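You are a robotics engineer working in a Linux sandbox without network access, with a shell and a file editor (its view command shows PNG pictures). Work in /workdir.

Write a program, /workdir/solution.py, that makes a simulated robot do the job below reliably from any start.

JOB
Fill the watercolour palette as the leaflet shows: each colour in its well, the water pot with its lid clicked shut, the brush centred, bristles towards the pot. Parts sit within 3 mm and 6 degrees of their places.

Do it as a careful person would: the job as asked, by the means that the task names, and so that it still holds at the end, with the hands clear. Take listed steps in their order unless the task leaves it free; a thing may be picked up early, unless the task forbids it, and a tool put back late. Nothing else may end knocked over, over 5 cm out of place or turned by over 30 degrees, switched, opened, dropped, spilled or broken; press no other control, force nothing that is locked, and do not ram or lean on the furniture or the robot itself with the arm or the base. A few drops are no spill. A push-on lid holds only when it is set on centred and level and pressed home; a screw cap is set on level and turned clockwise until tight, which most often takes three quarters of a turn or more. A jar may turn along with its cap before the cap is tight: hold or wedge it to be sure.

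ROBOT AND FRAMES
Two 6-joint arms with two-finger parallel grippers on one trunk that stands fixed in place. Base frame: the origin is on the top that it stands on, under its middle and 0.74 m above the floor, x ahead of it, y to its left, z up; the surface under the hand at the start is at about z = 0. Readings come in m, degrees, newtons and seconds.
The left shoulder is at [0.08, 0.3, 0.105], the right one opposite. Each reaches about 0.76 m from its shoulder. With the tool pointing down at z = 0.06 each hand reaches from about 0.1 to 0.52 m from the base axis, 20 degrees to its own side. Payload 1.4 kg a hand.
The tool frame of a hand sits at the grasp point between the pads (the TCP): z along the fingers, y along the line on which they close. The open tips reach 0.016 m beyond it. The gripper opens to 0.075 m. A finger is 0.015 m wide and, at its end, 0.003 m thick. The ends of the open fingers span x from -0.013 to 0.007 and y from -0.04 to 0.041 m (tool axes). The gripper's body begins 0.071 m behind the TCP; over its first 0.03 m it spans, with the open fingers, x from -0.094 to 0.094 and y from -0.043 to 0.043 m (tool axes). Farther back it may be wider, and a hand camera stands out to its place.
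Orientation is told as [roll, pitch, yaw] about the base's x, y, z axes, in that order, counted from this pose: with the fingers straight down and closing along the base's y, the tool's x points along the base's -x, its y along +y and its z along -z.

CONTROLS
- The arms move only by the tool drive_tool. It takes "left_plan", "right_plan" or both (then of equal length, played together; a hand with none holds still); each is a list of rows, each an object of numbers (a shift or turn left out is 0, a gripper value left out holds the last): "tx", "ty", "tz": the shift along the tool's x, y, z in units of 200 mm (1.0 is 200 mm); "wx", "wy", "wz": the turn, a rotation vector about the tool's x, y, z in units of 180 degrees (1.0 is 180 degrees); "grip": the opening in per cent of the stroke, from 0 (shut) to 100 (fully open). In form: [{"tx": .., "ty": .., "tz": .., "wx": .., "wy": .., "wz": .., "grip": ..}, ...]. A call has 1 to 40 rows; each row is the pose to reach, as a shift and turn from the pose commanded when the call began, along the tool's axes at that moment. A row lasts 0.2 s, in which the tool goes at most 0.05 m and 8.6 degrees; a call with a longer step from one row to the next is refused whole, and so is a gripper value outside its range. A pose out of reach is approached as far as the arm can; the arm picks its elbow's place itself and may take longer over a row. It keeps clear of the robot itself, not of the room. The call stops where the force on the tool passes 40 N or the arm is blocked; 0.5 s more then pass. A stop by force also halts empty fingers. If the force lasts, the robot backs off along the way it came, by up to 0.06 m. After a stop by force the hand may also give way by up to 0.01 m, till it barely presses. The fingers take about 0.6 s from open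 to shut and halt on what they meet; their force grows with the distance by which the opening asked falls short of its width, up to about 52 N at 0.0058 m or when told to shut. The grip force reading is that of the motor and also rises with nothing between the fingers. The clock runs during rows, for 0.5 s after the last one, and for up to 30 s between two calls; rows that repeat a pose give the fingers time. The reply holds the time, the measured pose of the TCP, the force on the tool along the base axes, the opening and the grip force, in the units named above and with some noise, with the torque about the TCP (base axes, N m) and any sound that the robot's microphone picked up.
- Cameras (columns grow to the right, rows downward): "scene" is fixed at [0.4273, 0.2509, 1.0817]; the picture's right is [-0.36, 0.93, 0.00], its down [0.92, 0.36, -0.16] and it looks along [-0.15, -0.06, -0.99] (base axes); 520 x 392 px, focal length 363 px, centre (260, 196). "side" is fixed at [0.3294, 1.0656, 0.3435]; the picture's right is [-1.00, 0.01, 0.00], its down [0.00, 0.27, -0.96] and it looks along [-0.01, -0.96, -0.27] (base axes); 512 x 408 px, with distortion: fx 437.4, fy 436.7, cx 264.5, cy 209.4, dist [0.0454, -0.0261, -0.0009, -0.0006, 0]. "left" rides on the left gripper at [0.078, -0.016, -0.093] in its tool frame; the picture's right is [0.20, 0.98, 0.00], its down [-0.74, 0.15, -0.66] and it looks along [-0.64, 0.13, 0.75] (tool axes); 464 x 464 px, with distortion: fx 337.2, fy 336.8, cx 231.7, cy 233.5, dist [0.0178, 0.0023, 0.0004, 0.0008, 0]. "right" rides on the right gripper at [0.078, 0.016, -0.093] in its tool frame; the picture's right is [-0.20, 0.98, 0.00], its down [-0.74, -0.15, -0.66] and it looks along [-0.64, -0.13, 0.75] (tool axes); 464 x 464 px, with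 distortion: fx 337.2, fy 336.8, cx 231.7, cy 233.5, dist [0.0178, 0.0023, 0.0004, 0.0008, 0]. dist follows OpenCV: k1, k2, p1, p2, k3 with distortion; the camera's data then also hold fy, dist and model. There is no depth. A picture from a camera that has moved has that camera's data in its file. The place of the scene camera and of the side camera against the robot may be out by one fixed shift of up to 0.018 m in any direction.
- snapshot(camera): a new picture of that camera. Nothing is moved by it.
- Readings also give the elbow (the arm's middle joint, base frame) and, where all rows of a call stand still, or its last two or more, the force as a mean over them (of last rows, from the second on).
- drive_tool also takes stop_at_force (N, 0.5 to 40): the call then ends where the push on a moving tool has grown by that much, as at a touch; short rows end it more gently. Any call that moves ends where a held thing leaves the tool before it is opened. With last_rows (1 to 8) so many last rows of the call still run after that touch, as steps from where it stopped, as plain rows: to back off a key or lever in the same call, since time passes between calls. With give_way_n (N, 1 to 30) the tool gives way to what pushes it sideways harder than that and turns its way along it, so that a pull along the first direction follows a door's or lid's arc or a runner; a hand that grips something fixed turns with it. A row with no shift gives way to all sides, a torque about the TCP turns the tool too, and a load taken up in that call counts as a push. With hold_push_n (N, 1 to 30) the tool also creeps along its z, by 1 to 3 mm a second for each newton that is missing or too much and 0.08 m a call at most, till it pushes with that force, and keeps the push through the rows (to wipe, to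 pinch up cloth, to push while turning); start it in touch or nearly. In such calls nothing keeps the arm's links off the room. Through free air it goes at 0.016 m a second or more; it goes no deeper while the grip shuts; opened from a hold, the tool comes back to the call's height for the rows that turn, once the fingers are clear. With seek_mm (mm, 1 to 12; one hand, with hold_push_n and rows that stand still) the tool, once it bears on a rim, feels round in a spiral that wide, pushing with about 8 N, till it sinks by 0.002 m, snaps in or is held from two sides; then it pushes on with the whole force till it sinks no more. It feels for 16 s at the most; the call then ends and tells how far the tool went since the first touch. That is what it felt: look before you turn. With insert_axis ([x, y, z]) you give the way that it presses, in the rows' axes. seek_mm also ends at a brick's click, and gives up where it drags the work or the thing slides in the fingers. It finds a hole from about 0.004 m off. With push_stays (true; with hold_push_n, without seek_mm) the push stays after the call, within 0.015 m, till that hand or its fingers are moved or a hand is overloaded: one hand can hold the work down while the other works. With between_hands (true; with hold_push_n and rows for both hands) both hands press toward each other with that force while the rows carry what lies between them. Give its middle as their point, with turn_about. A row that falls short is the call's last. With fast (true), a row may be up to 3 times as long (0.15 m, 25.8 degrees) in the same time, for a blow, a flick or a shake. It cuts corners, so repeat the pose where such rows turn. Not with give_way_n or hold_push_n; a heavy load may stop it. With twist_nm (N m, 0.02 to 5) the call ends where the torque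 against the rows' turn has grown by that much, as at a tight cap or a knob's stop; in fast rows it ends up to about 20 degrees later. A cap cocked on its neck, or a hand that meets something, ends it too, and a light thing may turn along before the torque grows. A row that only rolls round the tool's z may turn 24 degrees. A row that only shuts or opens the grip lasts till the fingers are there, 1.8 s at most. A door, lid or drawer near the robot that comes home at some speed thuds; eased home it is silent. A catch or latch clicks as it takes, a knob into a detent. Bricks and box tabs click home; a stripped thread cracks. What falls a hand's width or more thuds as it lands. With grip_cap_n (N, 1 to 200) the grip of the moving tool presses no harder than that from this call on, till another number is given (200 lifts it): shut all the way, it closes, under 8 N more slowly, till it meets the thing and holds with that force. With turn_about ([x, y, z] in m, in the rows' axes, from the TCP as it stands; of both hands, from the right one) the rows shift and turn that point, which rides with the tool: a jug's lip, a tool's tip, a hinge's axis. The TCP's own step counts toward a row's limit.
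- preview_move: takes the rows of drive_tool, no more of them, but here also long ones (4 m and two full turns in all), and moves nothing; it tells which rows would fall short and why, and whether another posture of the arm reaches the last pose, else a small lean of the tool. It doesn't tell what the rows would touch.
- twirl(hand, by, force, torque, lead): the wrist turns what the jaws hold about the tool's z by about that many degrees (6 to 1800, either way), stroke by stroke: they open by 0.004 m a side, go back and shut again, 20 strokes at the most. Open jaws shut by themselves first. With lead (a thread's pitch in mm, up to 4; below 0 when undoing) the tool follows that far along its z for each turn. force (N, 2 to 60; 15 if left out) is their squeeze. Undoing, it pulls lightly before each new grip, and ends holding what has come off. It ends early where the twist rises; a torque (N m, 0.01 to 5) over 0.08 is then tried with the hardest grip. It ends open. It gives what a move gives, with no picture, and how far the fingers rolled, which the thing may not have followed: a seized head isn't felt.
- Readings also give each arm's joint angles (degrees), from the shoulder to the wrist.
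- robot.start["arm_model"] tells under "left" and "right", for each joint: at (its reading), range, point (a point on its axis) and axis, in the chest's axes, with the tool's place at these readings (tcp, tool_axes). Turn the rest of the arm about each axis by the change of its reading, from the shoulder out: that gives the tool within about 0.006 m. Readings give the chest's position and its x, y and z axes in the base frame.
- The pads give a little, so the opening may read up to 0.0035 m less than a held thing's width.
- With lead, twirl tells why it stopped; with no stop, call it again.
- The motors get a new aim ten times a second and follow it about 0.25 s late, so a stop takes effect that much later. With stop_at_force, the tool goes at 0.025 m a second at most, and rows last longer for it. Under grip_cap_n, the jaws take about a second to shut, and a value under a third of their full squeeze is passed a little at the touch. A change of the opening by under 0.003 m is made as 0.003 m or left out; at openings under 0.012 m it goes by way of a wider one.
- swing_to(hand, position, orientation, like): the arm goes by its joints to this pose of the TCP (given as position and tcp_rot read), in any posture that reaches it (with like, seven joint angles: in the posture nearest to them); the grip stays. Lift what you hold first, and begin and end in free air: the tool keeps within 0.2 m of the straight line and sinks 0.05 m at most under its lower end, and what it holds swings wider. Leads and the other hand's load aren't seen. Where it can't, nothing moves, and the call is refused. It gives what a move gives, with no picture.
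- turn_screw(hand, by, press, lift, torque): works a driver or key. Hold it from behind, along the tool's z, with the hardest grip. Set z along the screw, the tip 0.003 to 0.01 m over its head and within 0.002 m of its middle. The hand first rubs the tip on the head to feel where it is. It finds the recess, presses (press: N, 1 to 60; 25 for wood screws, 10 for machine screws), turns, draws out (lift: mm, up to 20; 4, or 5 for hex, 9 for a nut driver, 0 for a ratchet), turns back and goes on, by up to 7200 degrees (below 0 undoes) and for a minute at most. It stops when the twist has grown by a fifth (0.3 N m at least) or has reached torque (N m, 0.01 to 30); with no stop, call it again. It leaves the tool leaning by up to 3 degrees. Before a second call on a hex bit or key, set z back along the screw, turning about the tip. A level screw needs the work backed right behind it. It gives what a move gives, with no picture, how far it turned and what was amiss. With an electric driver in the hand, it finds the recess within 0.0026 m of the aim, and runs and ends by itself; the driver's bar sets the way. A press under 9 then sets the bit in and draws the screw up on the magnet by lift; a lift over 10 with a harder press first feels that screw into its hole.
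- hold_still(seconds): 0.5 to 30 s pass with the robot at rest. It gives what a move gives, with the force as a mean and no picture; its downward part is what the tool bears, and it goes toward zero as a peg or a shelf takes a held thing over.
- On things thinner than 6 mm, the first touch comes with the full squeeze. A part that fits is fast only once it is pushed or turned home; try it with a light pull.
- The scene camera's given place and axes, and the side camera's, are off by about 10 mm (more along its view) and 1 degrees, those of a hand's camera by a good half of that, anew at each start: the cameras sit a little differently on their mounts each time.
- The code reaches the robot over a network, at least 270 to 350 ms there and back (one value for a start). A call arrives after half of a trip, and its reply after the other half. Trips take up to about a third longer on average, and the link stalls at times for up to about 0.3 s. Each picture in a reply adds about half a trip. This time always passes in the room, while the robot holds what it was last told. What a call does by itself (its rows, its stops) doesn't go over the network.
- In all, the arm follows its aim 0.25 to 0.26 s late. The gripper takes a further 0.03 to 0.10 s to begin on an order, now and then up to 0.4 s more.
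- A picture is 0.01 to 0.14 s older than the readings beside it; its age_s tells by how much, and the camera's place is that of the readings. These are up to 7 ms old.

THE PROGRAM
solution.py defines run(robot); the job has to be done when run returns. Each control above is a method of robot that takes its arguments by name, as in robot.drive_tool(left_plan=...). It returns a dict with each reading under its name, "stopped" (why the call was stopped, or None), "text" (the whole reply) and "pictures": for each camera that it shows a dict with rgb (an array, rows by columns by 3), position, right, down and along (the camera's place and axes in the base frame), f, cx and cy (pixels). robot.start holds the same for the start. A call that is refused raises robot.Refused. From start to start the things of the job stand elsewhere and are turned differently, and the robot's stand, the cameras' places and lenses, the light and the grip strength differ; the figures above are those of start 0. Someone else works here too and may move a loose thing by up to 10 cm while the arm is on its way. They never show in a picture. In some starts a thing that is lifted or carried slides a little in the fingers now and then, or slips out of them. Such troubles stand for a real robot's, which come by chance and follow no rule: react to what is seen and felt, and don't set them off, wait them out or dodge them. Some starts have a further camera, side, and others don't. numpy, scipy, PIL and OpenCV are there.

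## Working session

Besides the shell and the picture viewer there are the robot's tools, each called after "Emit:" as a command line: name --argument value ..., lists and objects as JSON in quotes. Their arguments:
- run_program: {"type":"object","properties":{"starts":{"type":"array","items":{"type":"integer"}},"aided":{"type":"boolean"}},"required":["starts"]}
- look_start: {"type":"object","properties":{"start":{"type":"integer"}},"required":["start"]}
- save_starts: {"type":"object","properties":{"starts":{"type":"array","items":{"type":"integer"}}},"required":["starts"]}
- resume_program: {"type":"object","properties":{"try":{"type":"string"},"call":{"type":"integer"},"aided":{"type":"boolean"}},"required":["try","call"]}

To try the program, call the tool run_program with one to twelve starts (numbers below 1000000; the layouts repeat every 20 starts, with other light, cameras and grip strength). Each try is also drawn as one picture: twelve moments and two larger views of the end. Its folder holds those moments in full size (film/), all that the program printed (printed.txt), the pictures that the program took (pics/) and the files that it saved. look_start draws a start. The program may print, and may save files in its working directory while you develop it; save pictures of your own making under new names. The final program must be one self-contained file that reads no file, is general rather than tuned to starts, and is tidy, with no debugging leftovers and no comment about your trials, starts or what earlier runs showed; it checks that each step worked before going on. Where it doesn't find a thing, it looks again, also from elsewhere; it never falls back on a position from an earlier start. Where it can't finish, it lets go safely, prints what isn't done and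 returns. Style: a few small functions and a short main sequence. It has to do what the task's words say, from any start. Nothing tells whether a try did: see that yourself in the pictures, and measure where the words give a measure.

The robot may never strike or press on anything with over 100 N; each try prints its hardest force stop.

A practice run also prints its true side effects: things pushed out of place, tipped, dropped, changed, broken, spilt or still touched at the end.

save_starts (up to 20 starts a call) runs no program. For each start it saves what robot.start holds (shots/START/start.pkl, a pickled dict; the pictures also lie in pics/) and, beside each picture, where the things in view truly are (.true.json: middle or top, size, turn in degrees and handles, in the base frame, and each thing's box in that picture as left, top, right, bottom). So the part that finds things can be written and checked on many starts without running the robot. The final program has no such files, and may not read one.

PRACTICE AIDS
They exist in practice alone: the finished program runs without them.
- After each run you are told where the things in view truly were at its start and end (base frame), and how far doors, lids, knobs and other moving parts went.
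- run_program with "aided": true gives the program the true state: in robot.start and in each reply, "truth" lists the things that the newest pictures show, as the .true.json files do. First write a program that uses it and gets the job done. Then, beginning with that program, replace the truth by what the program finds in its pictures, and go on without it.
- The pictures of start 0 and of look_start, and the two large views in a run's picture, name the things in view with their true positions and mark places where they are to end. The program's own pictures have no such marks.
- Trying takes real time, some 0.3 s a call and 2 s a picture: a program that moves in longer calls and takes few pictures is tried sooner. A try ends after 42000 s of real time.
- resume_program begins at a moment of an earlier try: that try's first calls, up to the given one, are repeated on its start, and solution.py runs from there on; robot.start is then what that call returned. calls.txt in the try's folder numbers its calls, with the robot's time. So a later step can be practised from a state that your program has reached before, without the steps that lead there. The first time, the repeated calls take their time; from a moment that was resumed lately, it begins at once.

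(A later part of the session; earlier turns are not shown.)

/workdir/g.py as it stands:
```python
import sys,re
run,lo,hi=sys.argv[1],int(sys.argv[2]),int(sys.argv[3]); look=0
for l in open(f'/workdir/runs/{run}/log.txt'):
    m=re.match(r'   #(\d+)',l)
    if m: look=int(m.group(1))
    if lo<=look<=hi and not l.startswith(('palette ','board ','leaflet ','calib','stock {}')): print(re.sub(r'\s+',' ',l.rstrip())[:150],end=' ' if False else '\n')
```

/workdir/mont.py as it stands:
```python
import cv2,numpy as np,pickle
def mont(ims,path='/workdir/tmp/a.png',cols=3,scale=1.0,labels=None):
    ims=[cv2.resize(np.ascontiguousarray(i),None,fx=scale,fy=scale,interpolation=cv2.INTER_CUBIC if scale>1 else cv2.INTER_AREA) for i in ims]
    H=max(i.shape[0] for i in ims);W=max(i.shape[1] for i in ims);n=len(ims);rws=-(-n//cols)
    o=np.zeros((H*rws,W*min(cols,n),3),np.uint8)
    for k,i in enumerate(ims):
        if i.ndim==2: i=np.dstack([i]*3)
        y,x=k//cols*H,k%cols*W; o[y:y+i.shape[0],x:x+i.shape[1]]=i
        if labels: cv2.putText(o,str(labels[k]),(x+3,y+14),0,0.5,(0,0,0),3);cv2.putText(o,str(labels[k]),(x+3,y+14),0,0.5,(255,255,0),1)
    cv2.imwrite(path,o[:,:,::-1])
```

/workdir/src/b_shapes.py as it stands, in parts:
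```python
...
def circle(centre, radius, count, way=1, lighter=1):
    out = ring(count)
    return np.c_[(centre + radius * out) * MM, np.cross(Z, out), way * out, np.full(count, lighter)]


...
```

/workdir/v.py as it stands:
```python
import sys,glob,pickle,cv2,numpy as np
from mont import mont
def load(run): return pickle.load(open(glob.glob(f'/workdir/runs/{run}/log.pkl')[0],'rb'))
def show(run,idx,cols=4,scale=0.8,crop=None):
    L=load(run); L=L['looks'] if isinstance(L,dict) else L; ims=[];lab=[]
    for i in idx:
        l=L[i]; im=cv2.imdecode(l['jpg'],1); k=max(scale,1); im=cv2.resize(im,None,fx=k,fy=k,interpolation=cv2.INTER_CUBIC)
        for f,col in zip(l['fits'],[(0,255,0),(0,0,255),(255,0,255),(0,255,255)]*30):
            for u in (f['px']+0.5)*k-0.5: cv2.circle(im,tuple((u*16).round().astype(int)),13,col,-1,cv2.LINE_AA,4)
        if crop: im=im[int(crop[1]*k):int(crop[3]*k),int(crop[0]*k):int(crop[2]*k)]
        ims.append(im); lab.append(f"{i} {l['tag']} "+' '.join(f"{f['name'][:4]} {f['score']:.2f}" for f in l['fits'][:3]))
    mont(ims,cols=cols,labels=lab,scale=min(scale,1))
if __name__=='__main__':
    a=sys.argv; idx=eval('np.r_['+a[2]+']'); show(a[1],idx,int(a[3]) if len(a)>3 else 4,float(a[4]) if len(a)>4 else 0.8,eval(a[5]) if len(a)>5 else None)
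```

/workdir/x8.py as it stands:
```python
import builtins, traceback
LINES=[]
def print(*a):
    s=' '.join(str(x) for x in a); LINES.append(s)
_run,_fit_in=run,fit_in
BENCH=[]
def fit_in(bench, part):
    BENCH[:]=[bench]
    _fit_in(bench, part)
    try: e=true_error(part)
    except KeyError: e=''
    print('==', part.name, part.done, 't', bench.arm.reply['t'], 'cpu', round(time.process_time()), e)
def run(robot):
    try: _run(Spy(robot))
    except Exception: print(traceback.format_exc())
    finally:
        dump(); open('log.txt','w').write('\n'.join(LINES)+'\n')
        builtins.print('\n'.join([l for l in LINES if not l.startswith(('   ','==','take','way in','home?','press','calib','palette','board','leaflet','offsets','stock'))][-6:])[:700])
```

View /workdir/tmp/a.png

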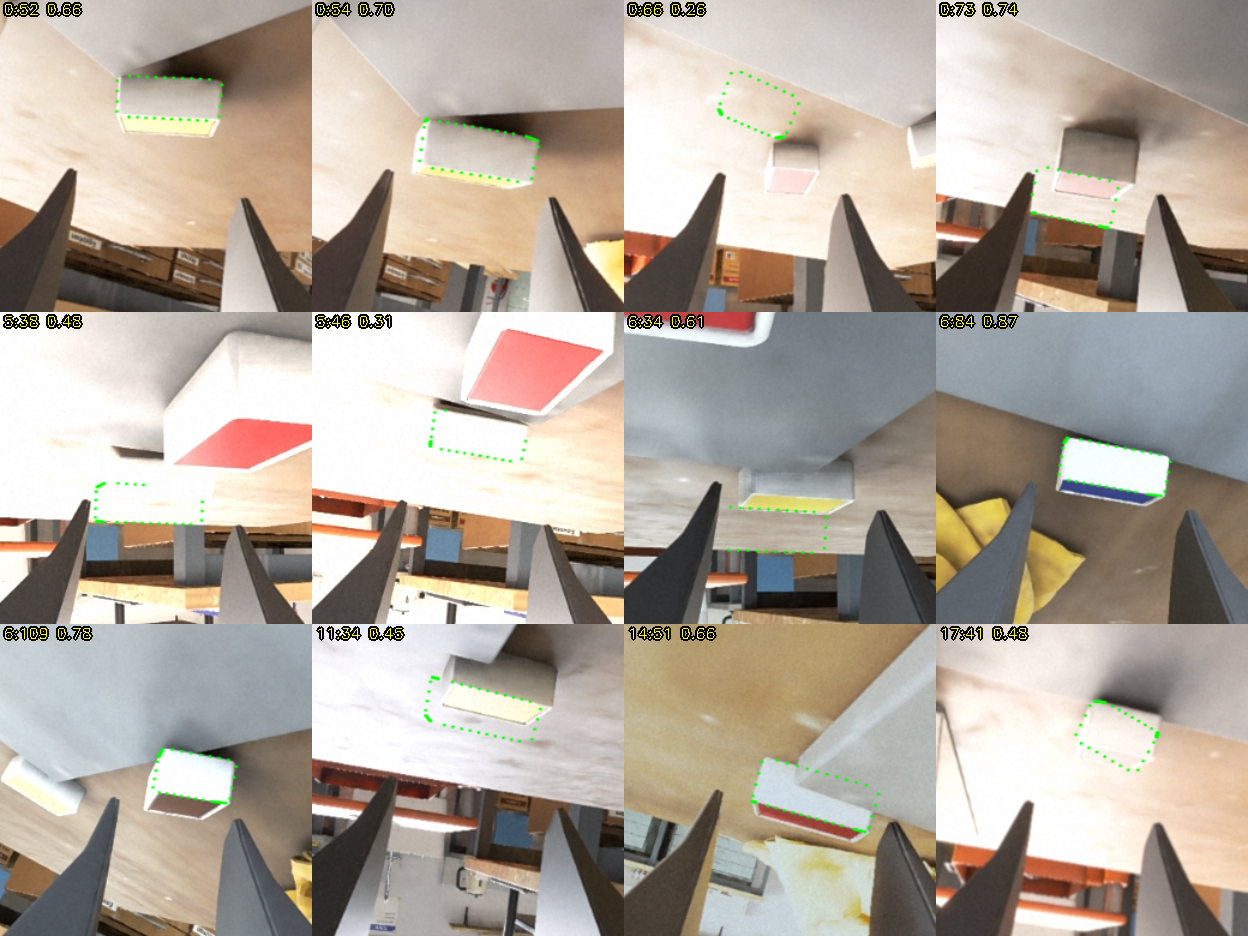

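```bash
cd /workdir && cat > w.py <<'EOF'
"""python3 w.py RUN 'start:look,...' cols scale [crop]"""
from v import *
import functools
load=functools.lru_cache(None)(load)
def tile(run,i,k,crop):
    l=load(run)['looks'][i]; im=cv2.imdecode(l['jpg'],1); im=cv2.resize(im,None,fx=k,fy=k,interpolation=cv2.INTER_CUBIC if k>1 else cv2.INTER_AREA)
    for f,col in zip(l['fits'],[(0,255,0),(0,0,255),(255,0,255)]*30):
        for u in (f['px']+0.5)*k-0.5: cv2.circle(im,tuple((u*16).round().astype(int)),11,col,-1,cv2.LINE_AA,4)
    if crop: im=im[int(crop[1]*k):int(crop[3]*k),int(crop[0]*k):int(crop[2]*k)]
    return im,f"{run[9:]}:{i} {l['tag'][:6]} "+' '.join(f"{f['name'][:3]} {f['score']:.2f}" for f in l['fits'][:2])
if __name__=='__main__':
    a=sys.argv; crop=eval(a[5]) if len(a)>5 else None
    T=[tile(f'{a[1]}_start{x.split(":")[0]}',int(x.split(':')[1]),float(a[4]),crop) for x in a[2].split(',')]
    mont([t[0] for t in T],cols=int(a[3]),labels=[t[1] for t in T],scale=1)
EOF
python3 g.py 016_start0 158 175 | grep -v mismatch; python3 g.py 016_start3 138 147 | grep -v mismatch;  python3 w.py 016 0:158,0:163,0:164,0:168,0:169,3:139,3:145,3:146,11:148,11:149,6:159,6:160 4 0.68
```

```text
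 #158 sees brush 0.63 [-11.5 3.1 -0.7 -0.3 -6.6 -1.8]
attempt: the brush lies otherwise than it seemed
take brush 0.9
 #159 sees brush 0.83 [-1.9 -0.2 -5.1 0. 2. -0.3]
 #160 sees brush 0.80 [ 0.1 -0.5 -0.2 -0. 0.3 0. ]
 #161 sees brush 0.76 [-0.2 0.1 -0.1 0. 0. 0. ]
 #162 check_held brush 0.88 [ 0.3 -0.1 0.3 0. 0.8 0. ]
way in 0.5
 #163 check_held brush 0.84 [-0. -0.1 0. 0. 0.1 0. ]
 #163 check_palette palette 0.59 [ 1.9 0.5 -0.4 -0.2 -0. -0. ]
 #164 check_held brush 0.71 [ 0.3 0.1 -0.8 -0. -1.8 -0. ] in palette [-0.7 0.3 16. ]
 #164 check_palette palette 0.60 [-1.3 -0.2 0.3 -0.1 0.1 0.3]
 height 1.0
attempt: the brush does not sit in its place
take brush 10.0
 #167 sees brush 0.67 [-1.4 0.3 -0.2 0. -0.1 0.1] in palette [0.4 0.8 0.6]
 #168 sees brush 0.57 [0.1 0.2 0.1 0. 0. 0. ] in palette [0.4 0.9 0.7]
 #169 sees brush 0.44 [-0.4 -0.4 0.4 0. -0.1 0.2] in palette [-0. 0.5 1.2]
attempt: the brush is not where it was
stock {'brush': 5.2}
take brush 10.0
 #171 sees brush 0.66 [-0.1 0.8 1.2 0. 1. 0.5] in palette [-0.6 0.8 0.8]
 #172 sees brush 0.50 [ 0.8 -0.8 0.2 0. -0.2 0. ] in palette [0.1 0. 1. ]
 #173 sees brush 0.43 [ 0.3 0.4 -0.1 -0. 0. -0.1] in palette [0.4 0.5 0.9]
attempt: the brush is not where it was
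stock {'brush': 4.1}
take brush 10.0
 #175 sees brush 0.68 [-0.3 0.9 0. 0. -0.2 -0.1] in palette [-0.5 0.8 0.7]
 #138 sees lid 0.58 [ 0.4 0.1 -0.2 -1.2 0.4 -0. ] in palette [1.1 1.3 0.2]
press 8 [0.2, 0.6, 6.1]
press 13 [0.7, -0.7, 11.5]
press 18 [0.2, 0.0, 15.1]
press 23 [1.6, -1.1, 19.1]
 SOUND snap 926.0
press 28 [0.1, -0.1, 22.6] snap
== lid True t 933.7 cpu 114 (array([ 0.5, -0.6, -0. ]), 0, 37.0)
take brush 1.0
 #139 sees brush 0.73 [ 1.8 17.8 -4.4 16.8 -12.3 1.2]
attempt: the brush lies otherwise than it seemed
stock {'brush': 2.0}
take brush 1.0
 #141 sees brush 0.86 [-0.1 -0.2 -0.2 -0. -0.1 0.3]
 #142 sees brush 0.80 [-0.1 0.1 0.2 -0. 0. -0. ]
 #143 sees brush 0.75 [-0.1 0.2 0.3 -0. 0.1 -0.1]
 #144 check_held brush 0.89 [ 0. 0.3 -0.6 -0. -0.9 0. ]
way in 0.6
 #145 check_held brush 0.84 [-0. -0.1 0.1 -0. 0.1 -0.1]
 #145 check_palette palette 0.56 [ 1.7 -0.2 0.6 0. -0.1 0.3]
 #146 check_held brush 0.71 [-0. 0.1 -0.2 0. -0.1 -0. ] in palette [-0.1 -0.4 15.4]
 #146 check_palette palette 0.55 [-0.9 0. -0.1 -0.2 0.2 0.3]
 height 1.2
attempt: the brush does not sit in its place
take brush 10.3
```

View /workdir/tmp/a.png

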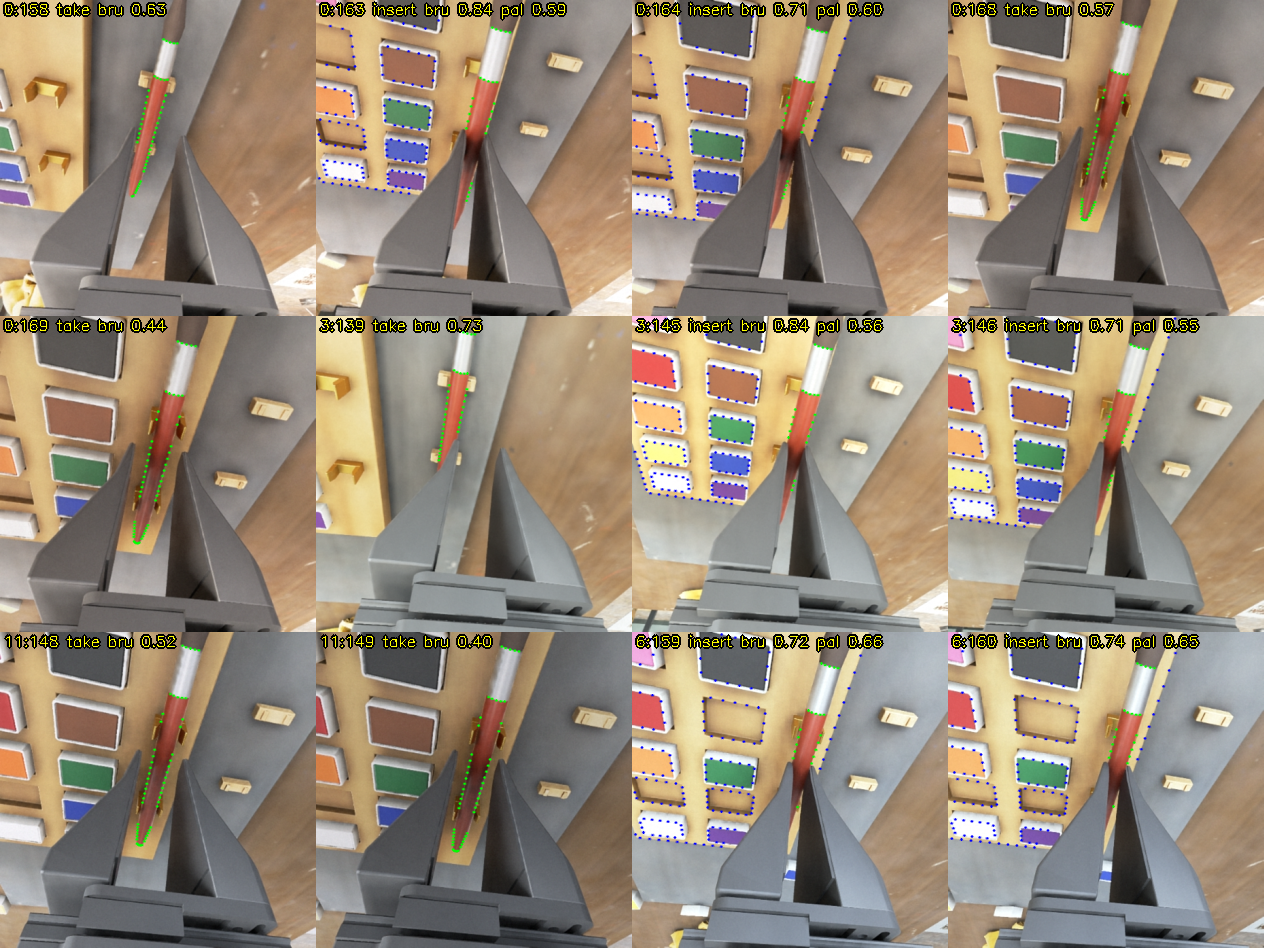

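```bash
cd /workdir && wc -l src/*.py dev.py x8.py && cat src/a_geometry.py src/b_shapes.py src/c_vision.py
```

```text
  114 src/a_geometry.py
   86 src/b_shapes.py
  126 src/c_vision.py
  184 src/d_arm.py
  190 src/e_world.py
   90 src/f_clear.py
   29 src/g_calibrate.py
   91 src/h_bench.py
  189 src/i_survey.py
  105 src/j_plan.py
  193 src/k_handle.py
   52 dev.py
   18 x8.py
 1467 total
import functools
import itertools

import cv2
import numpy as np
from numpy.lib.stride_tricks import sliding_window_view
from numpy.linalg import inv, norm
from scipy.optimize import least_squares, linear_sum_assignment
from scipy.spatial import ConvexHull
from scipy.spatial.transform import Rotation

MM, DEG = 0.001, np.pi / 180
X, Y, Z = AXES = np.eye(3)
DOWN = np.diag([-1.0, 1.0, -1.0])


class Trouble(Exception):
    """A step did not work out."""


# ---------------------------------------------------------------- geometry

def turn(vector):
    return cv2.Rodrigues(np.array(vector, float))[0]


def turn_vector(R):
    return Rotation.from_matrix(R).as_rotvec()


def pose(R=np.eye(3), p=(0, 0, 0)):
    T = np.eye(4)
    T[:3, :3], T[:3, 3] = R, p
    return T


def shift(p):
    return pose(p=p)


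def nudge(step):
    """The pose of a shift and a rotation vector."""
    return pose(turn(step[3:]), step[:3])


def about(point, vector):
    """The motion that turns about a point."""
    R = turn(vector)
    return pose(R, point - R @ point)


def between(A, B):
    """Shift and rotation vector from pose A to pose B, in A's axes."""
    D = inv(A) @ B
    return np.r_[D[:3, 3], turn_vector(D[:3, :3])]


def apply(T, points):
    return points @ T[:3, :3].T + T[:3, 3]


def unit(v):
    return v / (norm(v, axis=-1, keepdims=True) + 1e-12)


def angle(a, b, axis):
    """The angle from a to b about the axis."""
    return np.arctan2(np.cross(a, b) @ axis, a @ b - (a @ axis) * (b @ axis))


def heading(v):
    return np.arctan2(v[1], v[0])


def level(p, yaw):
    return pose(turn(yaw * Z), p)


def grid(*axes):
    return np.array(list(itertools.product(*axes)), float)


def box(size, centre=(0, 0, 0)):
    return (grid(*[(-0.5, 0.5)] * 3) * size + centre) * MM


def ring(count):
    a = np.arange(count) * 2 * np.pi / count
    return np.c_[np.cos(a), np.sin(a), 0 * a]


def drum(radius, low, high):
    return np.vstack([ring(16) * radius + z * Z for z in (low, high)]) * MM


class Solid:
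    """The convex hull of some points."""

    def __init__(self, points):
        self.planes = np.unique(ConvexHull(points).equations.round(6), axis=0)
        self.centre = points.mean(0)
        self.radius = norm(points - self.centre, axis=1).max()

    def distance(self, points):
        return (points @ self.planes[:, :3].T + self.planes[:, 3]).max(-1)

    def hides(self, points, eye, margin):
        """Which of the points lie behind the solid, grown by the margin."""
        rays = points - eye
        rate = rays @ self.planes[:, :3].T
        reach = (margin - self.planes[:, :3] @ eye - self.planes[:, 3]) / np.where(rate == 0, 1e-12, rate)
        enter = np.where(rate < 0, reach, 0).max(1)
        leave = np.where(rate >= 0, reach, np.inf).min(1)
        return enter < np.minimum(leave, 1 - 4 * MM / norm(rays, axis=1))


# ---------------------------------------------------------------- shapes (sizes in mm)
# An outline has a row for each sample of an edge: its place, its direction, the way across
# it, and 1 where the picture gets lighter that way or 0 where it may change either way.

def edge(a, b, across, count, lighter=1, trim=0.12):
    a, b = np.array(a) * MM, np.array(b) * MM
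    along = np.linspace(trim, 1 - trim, count)[:, None]
    return np.c_[a + along * (b - a), np.tile(np.r_[unit(b - a), across, lighter], (count, 1))]


def frame(centre, width, length, counts, way=1, lighter=1, trim=0.12):
    """A level rectangle, crossed outwards (way 1) or inwards (-1)."""
    c, u, v = np.array(centre), X * width / 2, Y * length / 2
    return np.vstack([part for s in (-1, 1) for part in (
        edge(c + s * v - u, c + s * v + u, s * way * Y, counts[0], lighter, trim),
        edge(c + s * u - v, c + s * u + v, s * way * X, counts[1], lighter, trim))])


def circle(centre, radius, count, way=1, lighter=1):
    out = ring(count)
    return np.c_[(centre + radius * out) * MM, np.cross(Z, out), way * out, np.full(count, lighter)]


def limb(a, b, radii, eye, count, lighter=1):
    """The two sides of a cone from a to b as seen from the eye, crossed inwards."""
    a, b = np.array(a, float), np.array(b, float)
    side = unit(np.cross(b - a, eye / MM - a))
    return [edge(a + s * radii[0] * side, b + s * radii[1] * side, -s * side, count, lighter) for s in (-1, 1)]


def band(x, radius, eye, across, lighter):
    """The visible part of a ring round the x axis."""
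    facing = unit(eye * [0, 1, 1])
    out = np.array([turn(a * X) @ facing for a in np.linspace(-0.8, 0.8, 5)])
    return np.c_[(x * X + radius * out) * MM, np.cross(X, out), np.tile(np.r_[across, lighter], (5, 1))]


PAINTS = dict(white=(245, 243, 238), yellow=(245, 235, 130), orange=(240, 170, 105), red=(215, 87, 83), pink=(240, 155, 200),
              purple=(142, 94, 175), blue=(80, 100, 195), green=(92, 166, 109), brown=(170, 109, 80), black=(82, 81, 76))
BOARD_TOP, PALETTE_TOP, POT_TOP = 9 * MM, 29 * MM, 53 * MM
WELLS = [np.array([-96.5 + 36 * column, y, 0]) for y in (45, -11) for column in range(5)]
POT_WELL = np.array([92.2, 20, 0])
PAN_SIZE = np.array([24, 36, 14])


def tub_outline(eye):
    """The edges of a pan that stand against the background."""
    eye, half, parts = eye / MM, PAN_SIZE / 2 - [0.1, 0.1, 0.3], []
    for i, j, k in ((0, 1, 2), (0, 2, 1), (1, 2, 0)):
        for si, sj in itertools.product((-1, 1), repeat=2):
            if (si * eye[i] > half[i]) != (sj * eye[j] > half[j]):
                corner, along = half * (si * AXES[i] + sj * AXES[j]), half * AXES[k]
                side = unit(np.cross(along, eye - corner))
                parts.append(edge(corner - along, corner + along, -side * np.sign(side @ corner), (7, 10, 4)[k]))
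    return np.vstack(parts)


def drum_outline(eye, radius, half, lighter):
    """The end that faces the eye, the visible arc of the other end, and the sides."""
    up = 1 if eye[2] > 0 else -1
    far = circle(-up * half * Z, radius, 36, -1, 0)
    far = far[np.sum((eye - far[:, :3]) * far[:, 6:9], 1) < -0.2 * norm(eye)]
    return [circle(up * half * Z, radius, 36, -1, lighter), far] + limb(-half * Z, half * Z, (radius,) * 2, eye, 3, 0)


def finger_outline(opening):
    parts = []
    for side in (-1, 1):
        inner, outer, heel, root, knee, hip = (FINGER + Y * opening / MM / 2) * [1, side, 1]
        parts += [edge(heel, root, -side * Y, 14), edge(inner, heel, -side * Y, 4, trim=0.2),
                  edge(outer, knee, side * Y, 8), edge(knee, hip, side * Y, 8), edge(inner, outer, Z, 2, trim=0.4)]
    return np.vstack(parts)


FINGER = np.array([[5.6, 0.9, 16.7], [7.1, 3.2, 15.7], [-7, 0.3, 14.2], [-52.2, 3.1, -36.5], [6.9, 8.3, -11.8], [7, 21.6, -43.7]])
FINGER_PIECES = (
    [(x, y, z) for z, xs, ys in ((16, (7, -6), (0, 3)), (-12, (7, -31), (0, 8.5))) for x in xs for y in ys],
    [(x, y, z) for z, xs, ys in ((-12, (7, -31), (0, 8.5)), (-68, (9, -88), (0, 32))) for x in xs for y in ys])


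def hand_hulls(opening):
    """Corners of the fingers and of the gripper's rail, in the tool's frame."""
    return [(np.array(piece) * MM + Y * opening / 2) * [1, side, 1] for piece in FINGER_PIECES for side in (-1, 1)] + [
        box((108, 100 + opening / MM / 2, 26), (-42, 0, -78))]


# ---------------------------------------------------------------- fitting outlines to pictures

TONES = dict(grey=lambda rgb: rgb.mean(-1), white=lambda rgb: rgb.min(-1), red=lambda rgb: rgb[..., 0] - rgb[..., 1])


class Picture:
    """A picture, the pose of its camera and the solids that block its view."""

    def __init__(self, data):
        self.rgb = cv2.GaussianBlur(data['rgb'].astype(np.float32), (0, 0), 0.7)
        self.focal = np.array([data['f'], data.get('fy', data['f'])])
        self.centre = np.array([data['cx'], data['cy']])
        self.distortion = data.get('dist', np.zeros(5))
        axes = Rotation.from_matrix(np.array([data['right'], data['down'], data['along']]).T)
        self.pose = pose(axes.as_matrix(), data['position'])
        self.hand, self.blockers = [], []

    @property
    def eye(self):
        return self.pose[:3, 3]

    def pixels(self, points):
        local = (points - self.eye) @ self.pose[:3, :3]
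        x, y = np.moveaxis(local[..., :2] / np.maximum(local[..., 2:], 0.01), -1, 0)
        k1, k2, p1, p2, k3 = self.distortion
        r = np.minimum(x * x + y * y, 2)
        gain = 1 + r * (k1 + r * (k2 + r * k3))
        return self.centre + self.focal * np.stack([x * gain + 2 * p1 * x * y + p2 * (r + 2 * x * x),
                                                    y * gain + 2 * p2 * x * y + p1 * (r + 2 * y * y)], -1)

    def sample(self, pixels):
        flat = pixels.reshape(len(pixels), -1, 2).astype(np.float32)
        values = cv2.remap(self.rgb, flat, None, cv2.INTER_CUBIC, borderMode=cv2.BORDER_REPLICATE)
        return values.reshape(pixels.shape[:-1] + (3,))

    def colour(self, points):
        return np.median(self.sample(self.pixels(points)), 0)

    def shows(self, points):
        pixels = self.pixels(points)
        seen = ((pixels > 3) & (pixels < np.array(self.rgb.shape[1::-1]) - 4)).all(1)
        for solid in self.hand + self.blockers:
            seen &= ~solid.hides(points, self.eye, MM)
        return seen

    def trace(self, outline, T):
        """An outline's rows at a pose, their pixels, and the normals to the edges there."""
        rows = outline(apply(inv(T), self.eye))
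        at, ahead, aside = self.pixels(apply(T, rows[:, :3] + 1e-4 * np.array([0 * rows[:, :3], rows[:, 3:6], rows[:, 6:9]])))
        normals = unit(ahead - at)[:, ::-1] * [1, -1]
        return rows, at, normals * np.where(np.sum(normals * (aside - at), 1) < 0, -1, 1)[:, None]

    def edges_near(self, at, normals, lighter, tone, reach):
        """How far along each normal the best edge lies, and its contrast."""
        steps = np.arange(-reach - 1, reach + 1.1, 0.5)
        spread = np.linspace(-1.5, 1.5, 4)[:, None, None] * normals[:, ::-1] * [1, -1]
        lines = at[:, None, None] + steps[:, None, None] * normals[:, None, None] + spread.swapaxes(0, 1)[:, None]
        profile = self.sample(lines).mean(2)
        toned = TONES[tone](profile)
        slope = np.where(lighter[:, None] > 0, toned[:, 2:] - toned[:, :-2],
                         norm(profile[:, 2:] - profile[:, :-2], axis=2) / 1.7)
        before, here, after, steps = slope[:, :-2], slope[:, 1:-1], slope[:, 2:], steps[2:-2]
        peaks = np.where((here >= before) & (here >= after), np.maximum(here, 0), 0)
        best = np.arange(len(at)), np.argmax(np.sqrt(peaks) * np.exp(-(steps / reach) ** 2), 1)
        fine = 0.25 * (before - after)[best] / np.minimum((before - 2 * here + after)[best], -1e-6)
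        return steps[best[1]] + np.clip(fine, -0.5, 0.5), peaks[best]

    def fit(self, thing, prior, spread, axes=AXES, reaches=(6, 4, 3, 2, 2)):
        """The pose near the prior that lays a thing's outline on the picture's edges, and how well it does.

        The spread tells how far the prior may be out along and about the axes, in mm and degrees.
        """
        scaled = np.kron(np.eye(2), prior[:3, :3].T @ axes) / (np.array(spread) * np.repeat([MM, DEG], 3))
        T, stiffness = prior, scaled @ scaled.T + np.diag(np.r_[0, 0, 0, 1e8 * thing.spindle])
        for reach in reaches:
            rows, at, normals = self.trace(thing.outline, T)
            seen = self.shows(apply(T, rows[:, :3]))
            if seen.sum() < 12:
                return T, 0.0
            rows, at, normals = rows[seen], at[seen], normals[seen]
            offsets, contrast = self.edges_near(at, normals, rows[:, 9], thing.tone, reach)
            trust = contrast / (contrast + 3) * (contrast > 1.5)
            moves = np.array([np.tile(a, (len(rows), 1)) for a in (X, Y, Z)] + [np.cross(a, rows[:, :3]) for a in (X, Y, Z)])
            slopes = np.sum((self.pixels(apply(T, rows[:, :3] + 1e-5 * moves)) - at) * normals, 2).T / 1e-5
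            step, off_prior = np.zeros(6), between(prior, T)
            for _ in range(4):
                weighted = slopes.T * trust / (1 + ((slopes @ step - offsets) / (0.25 * reach)) ** 2) / 0.6 ** 2
                step = np.linalg.solve(weighted @ slopes + stiffness, weighted @ offsets - stiffness @ off_prior)
            T = T @ nudge(step)
        return T, np.mean(trust * np.exp(-((slopes @ step - offsets) / 0.8) ** 2))

    @functools.lru_cache(maxsize=4)
    def edge_maps(self, tone):
        """At half the size: how clearly the picture changes, and how clearly it gets lighter, in each of 16 ways."""
        small = cv2.resize(cv2.GaussianBlur(self.rgb, (0, 0), 1.1), None, fx=0.5, fy=0.5)
        ways = ring(16)[:, :2].astype(np.float32)
        slope = np.stack(np.gradient(TONES[tone](small))[::-1], -1)
        rising = np.maximum(slope @ ways.T / (norm(slope, axis=-1, keepdims=True) + 2), 0) ** 4
        slope = np.stack(np.gradient(small, axis=(1, 0)), -1)
        either = (norm(slope @ ways.T, axis=2) / (norm(slope, axis=(2, 3))[..., None] + 4)) ** 4
        return np.moveaxis(np.dstack([either, rising]), -1, 0).copy()

    def slide(self, thing, guesses, radius):
        """Slide each guessed pose of a thing over the picture by up to a radius; gives (score, pose), best first."""
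        span = int(radius * self.focal[0] / norm(guesses[0][:3, 3] - self.eye) / 2) + 1
        maps = np.pad(self.edge_maps(thing.tone), ((0, 0), (span, span), (span, span)))
        windows, found = sliding_window_view(maps, (2 * span + 1,) * 2, (1, 2)), []
        for T in guesses:
            rows, at, normals = self.trace(thing.outline, T)
            seen = self.shows(apply(T, rows[:, :3]))
            if seen.sum() < 12:
                continue
            column, line = ((at[seen] + 0.5) / 2).astype(int).T
            way = np.round(heading(normals[seen].T) * 8 / np.pi).astype(int) % 16 + 16 * rows[seen, 9].astype(int)
            scores = windows[way, line, column].sum(0) / (seen.sum() + 8)
            dv, du = np.array(np.unravel_index(scores.argmax(), scores.shape)) - span
            depth = (T[:3, 3] - self.eye) @ self.pose[:3, 2]
            found.append((scores.max(), shift(self.pose[:3, :2] @ ([du, dv] / self.focal) * 2 * depth) @ T))
        return sorted(found, key=lambda item: -item[0])

    def search(self, thing, guesses, radius, spread, axes=AXES, tries=4):
        """The best fit from guesses that may be out by the radius, and its score."""
        fits = [self.fit(thing, T, spread, axes, (5, 4, 3, 2, 2)) for _, T in self.slide(thing, guesses, radius)[:tries]]
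        return max(fits, key=lambda fit: fit[1], default=(guesses[0], 0.0))
```

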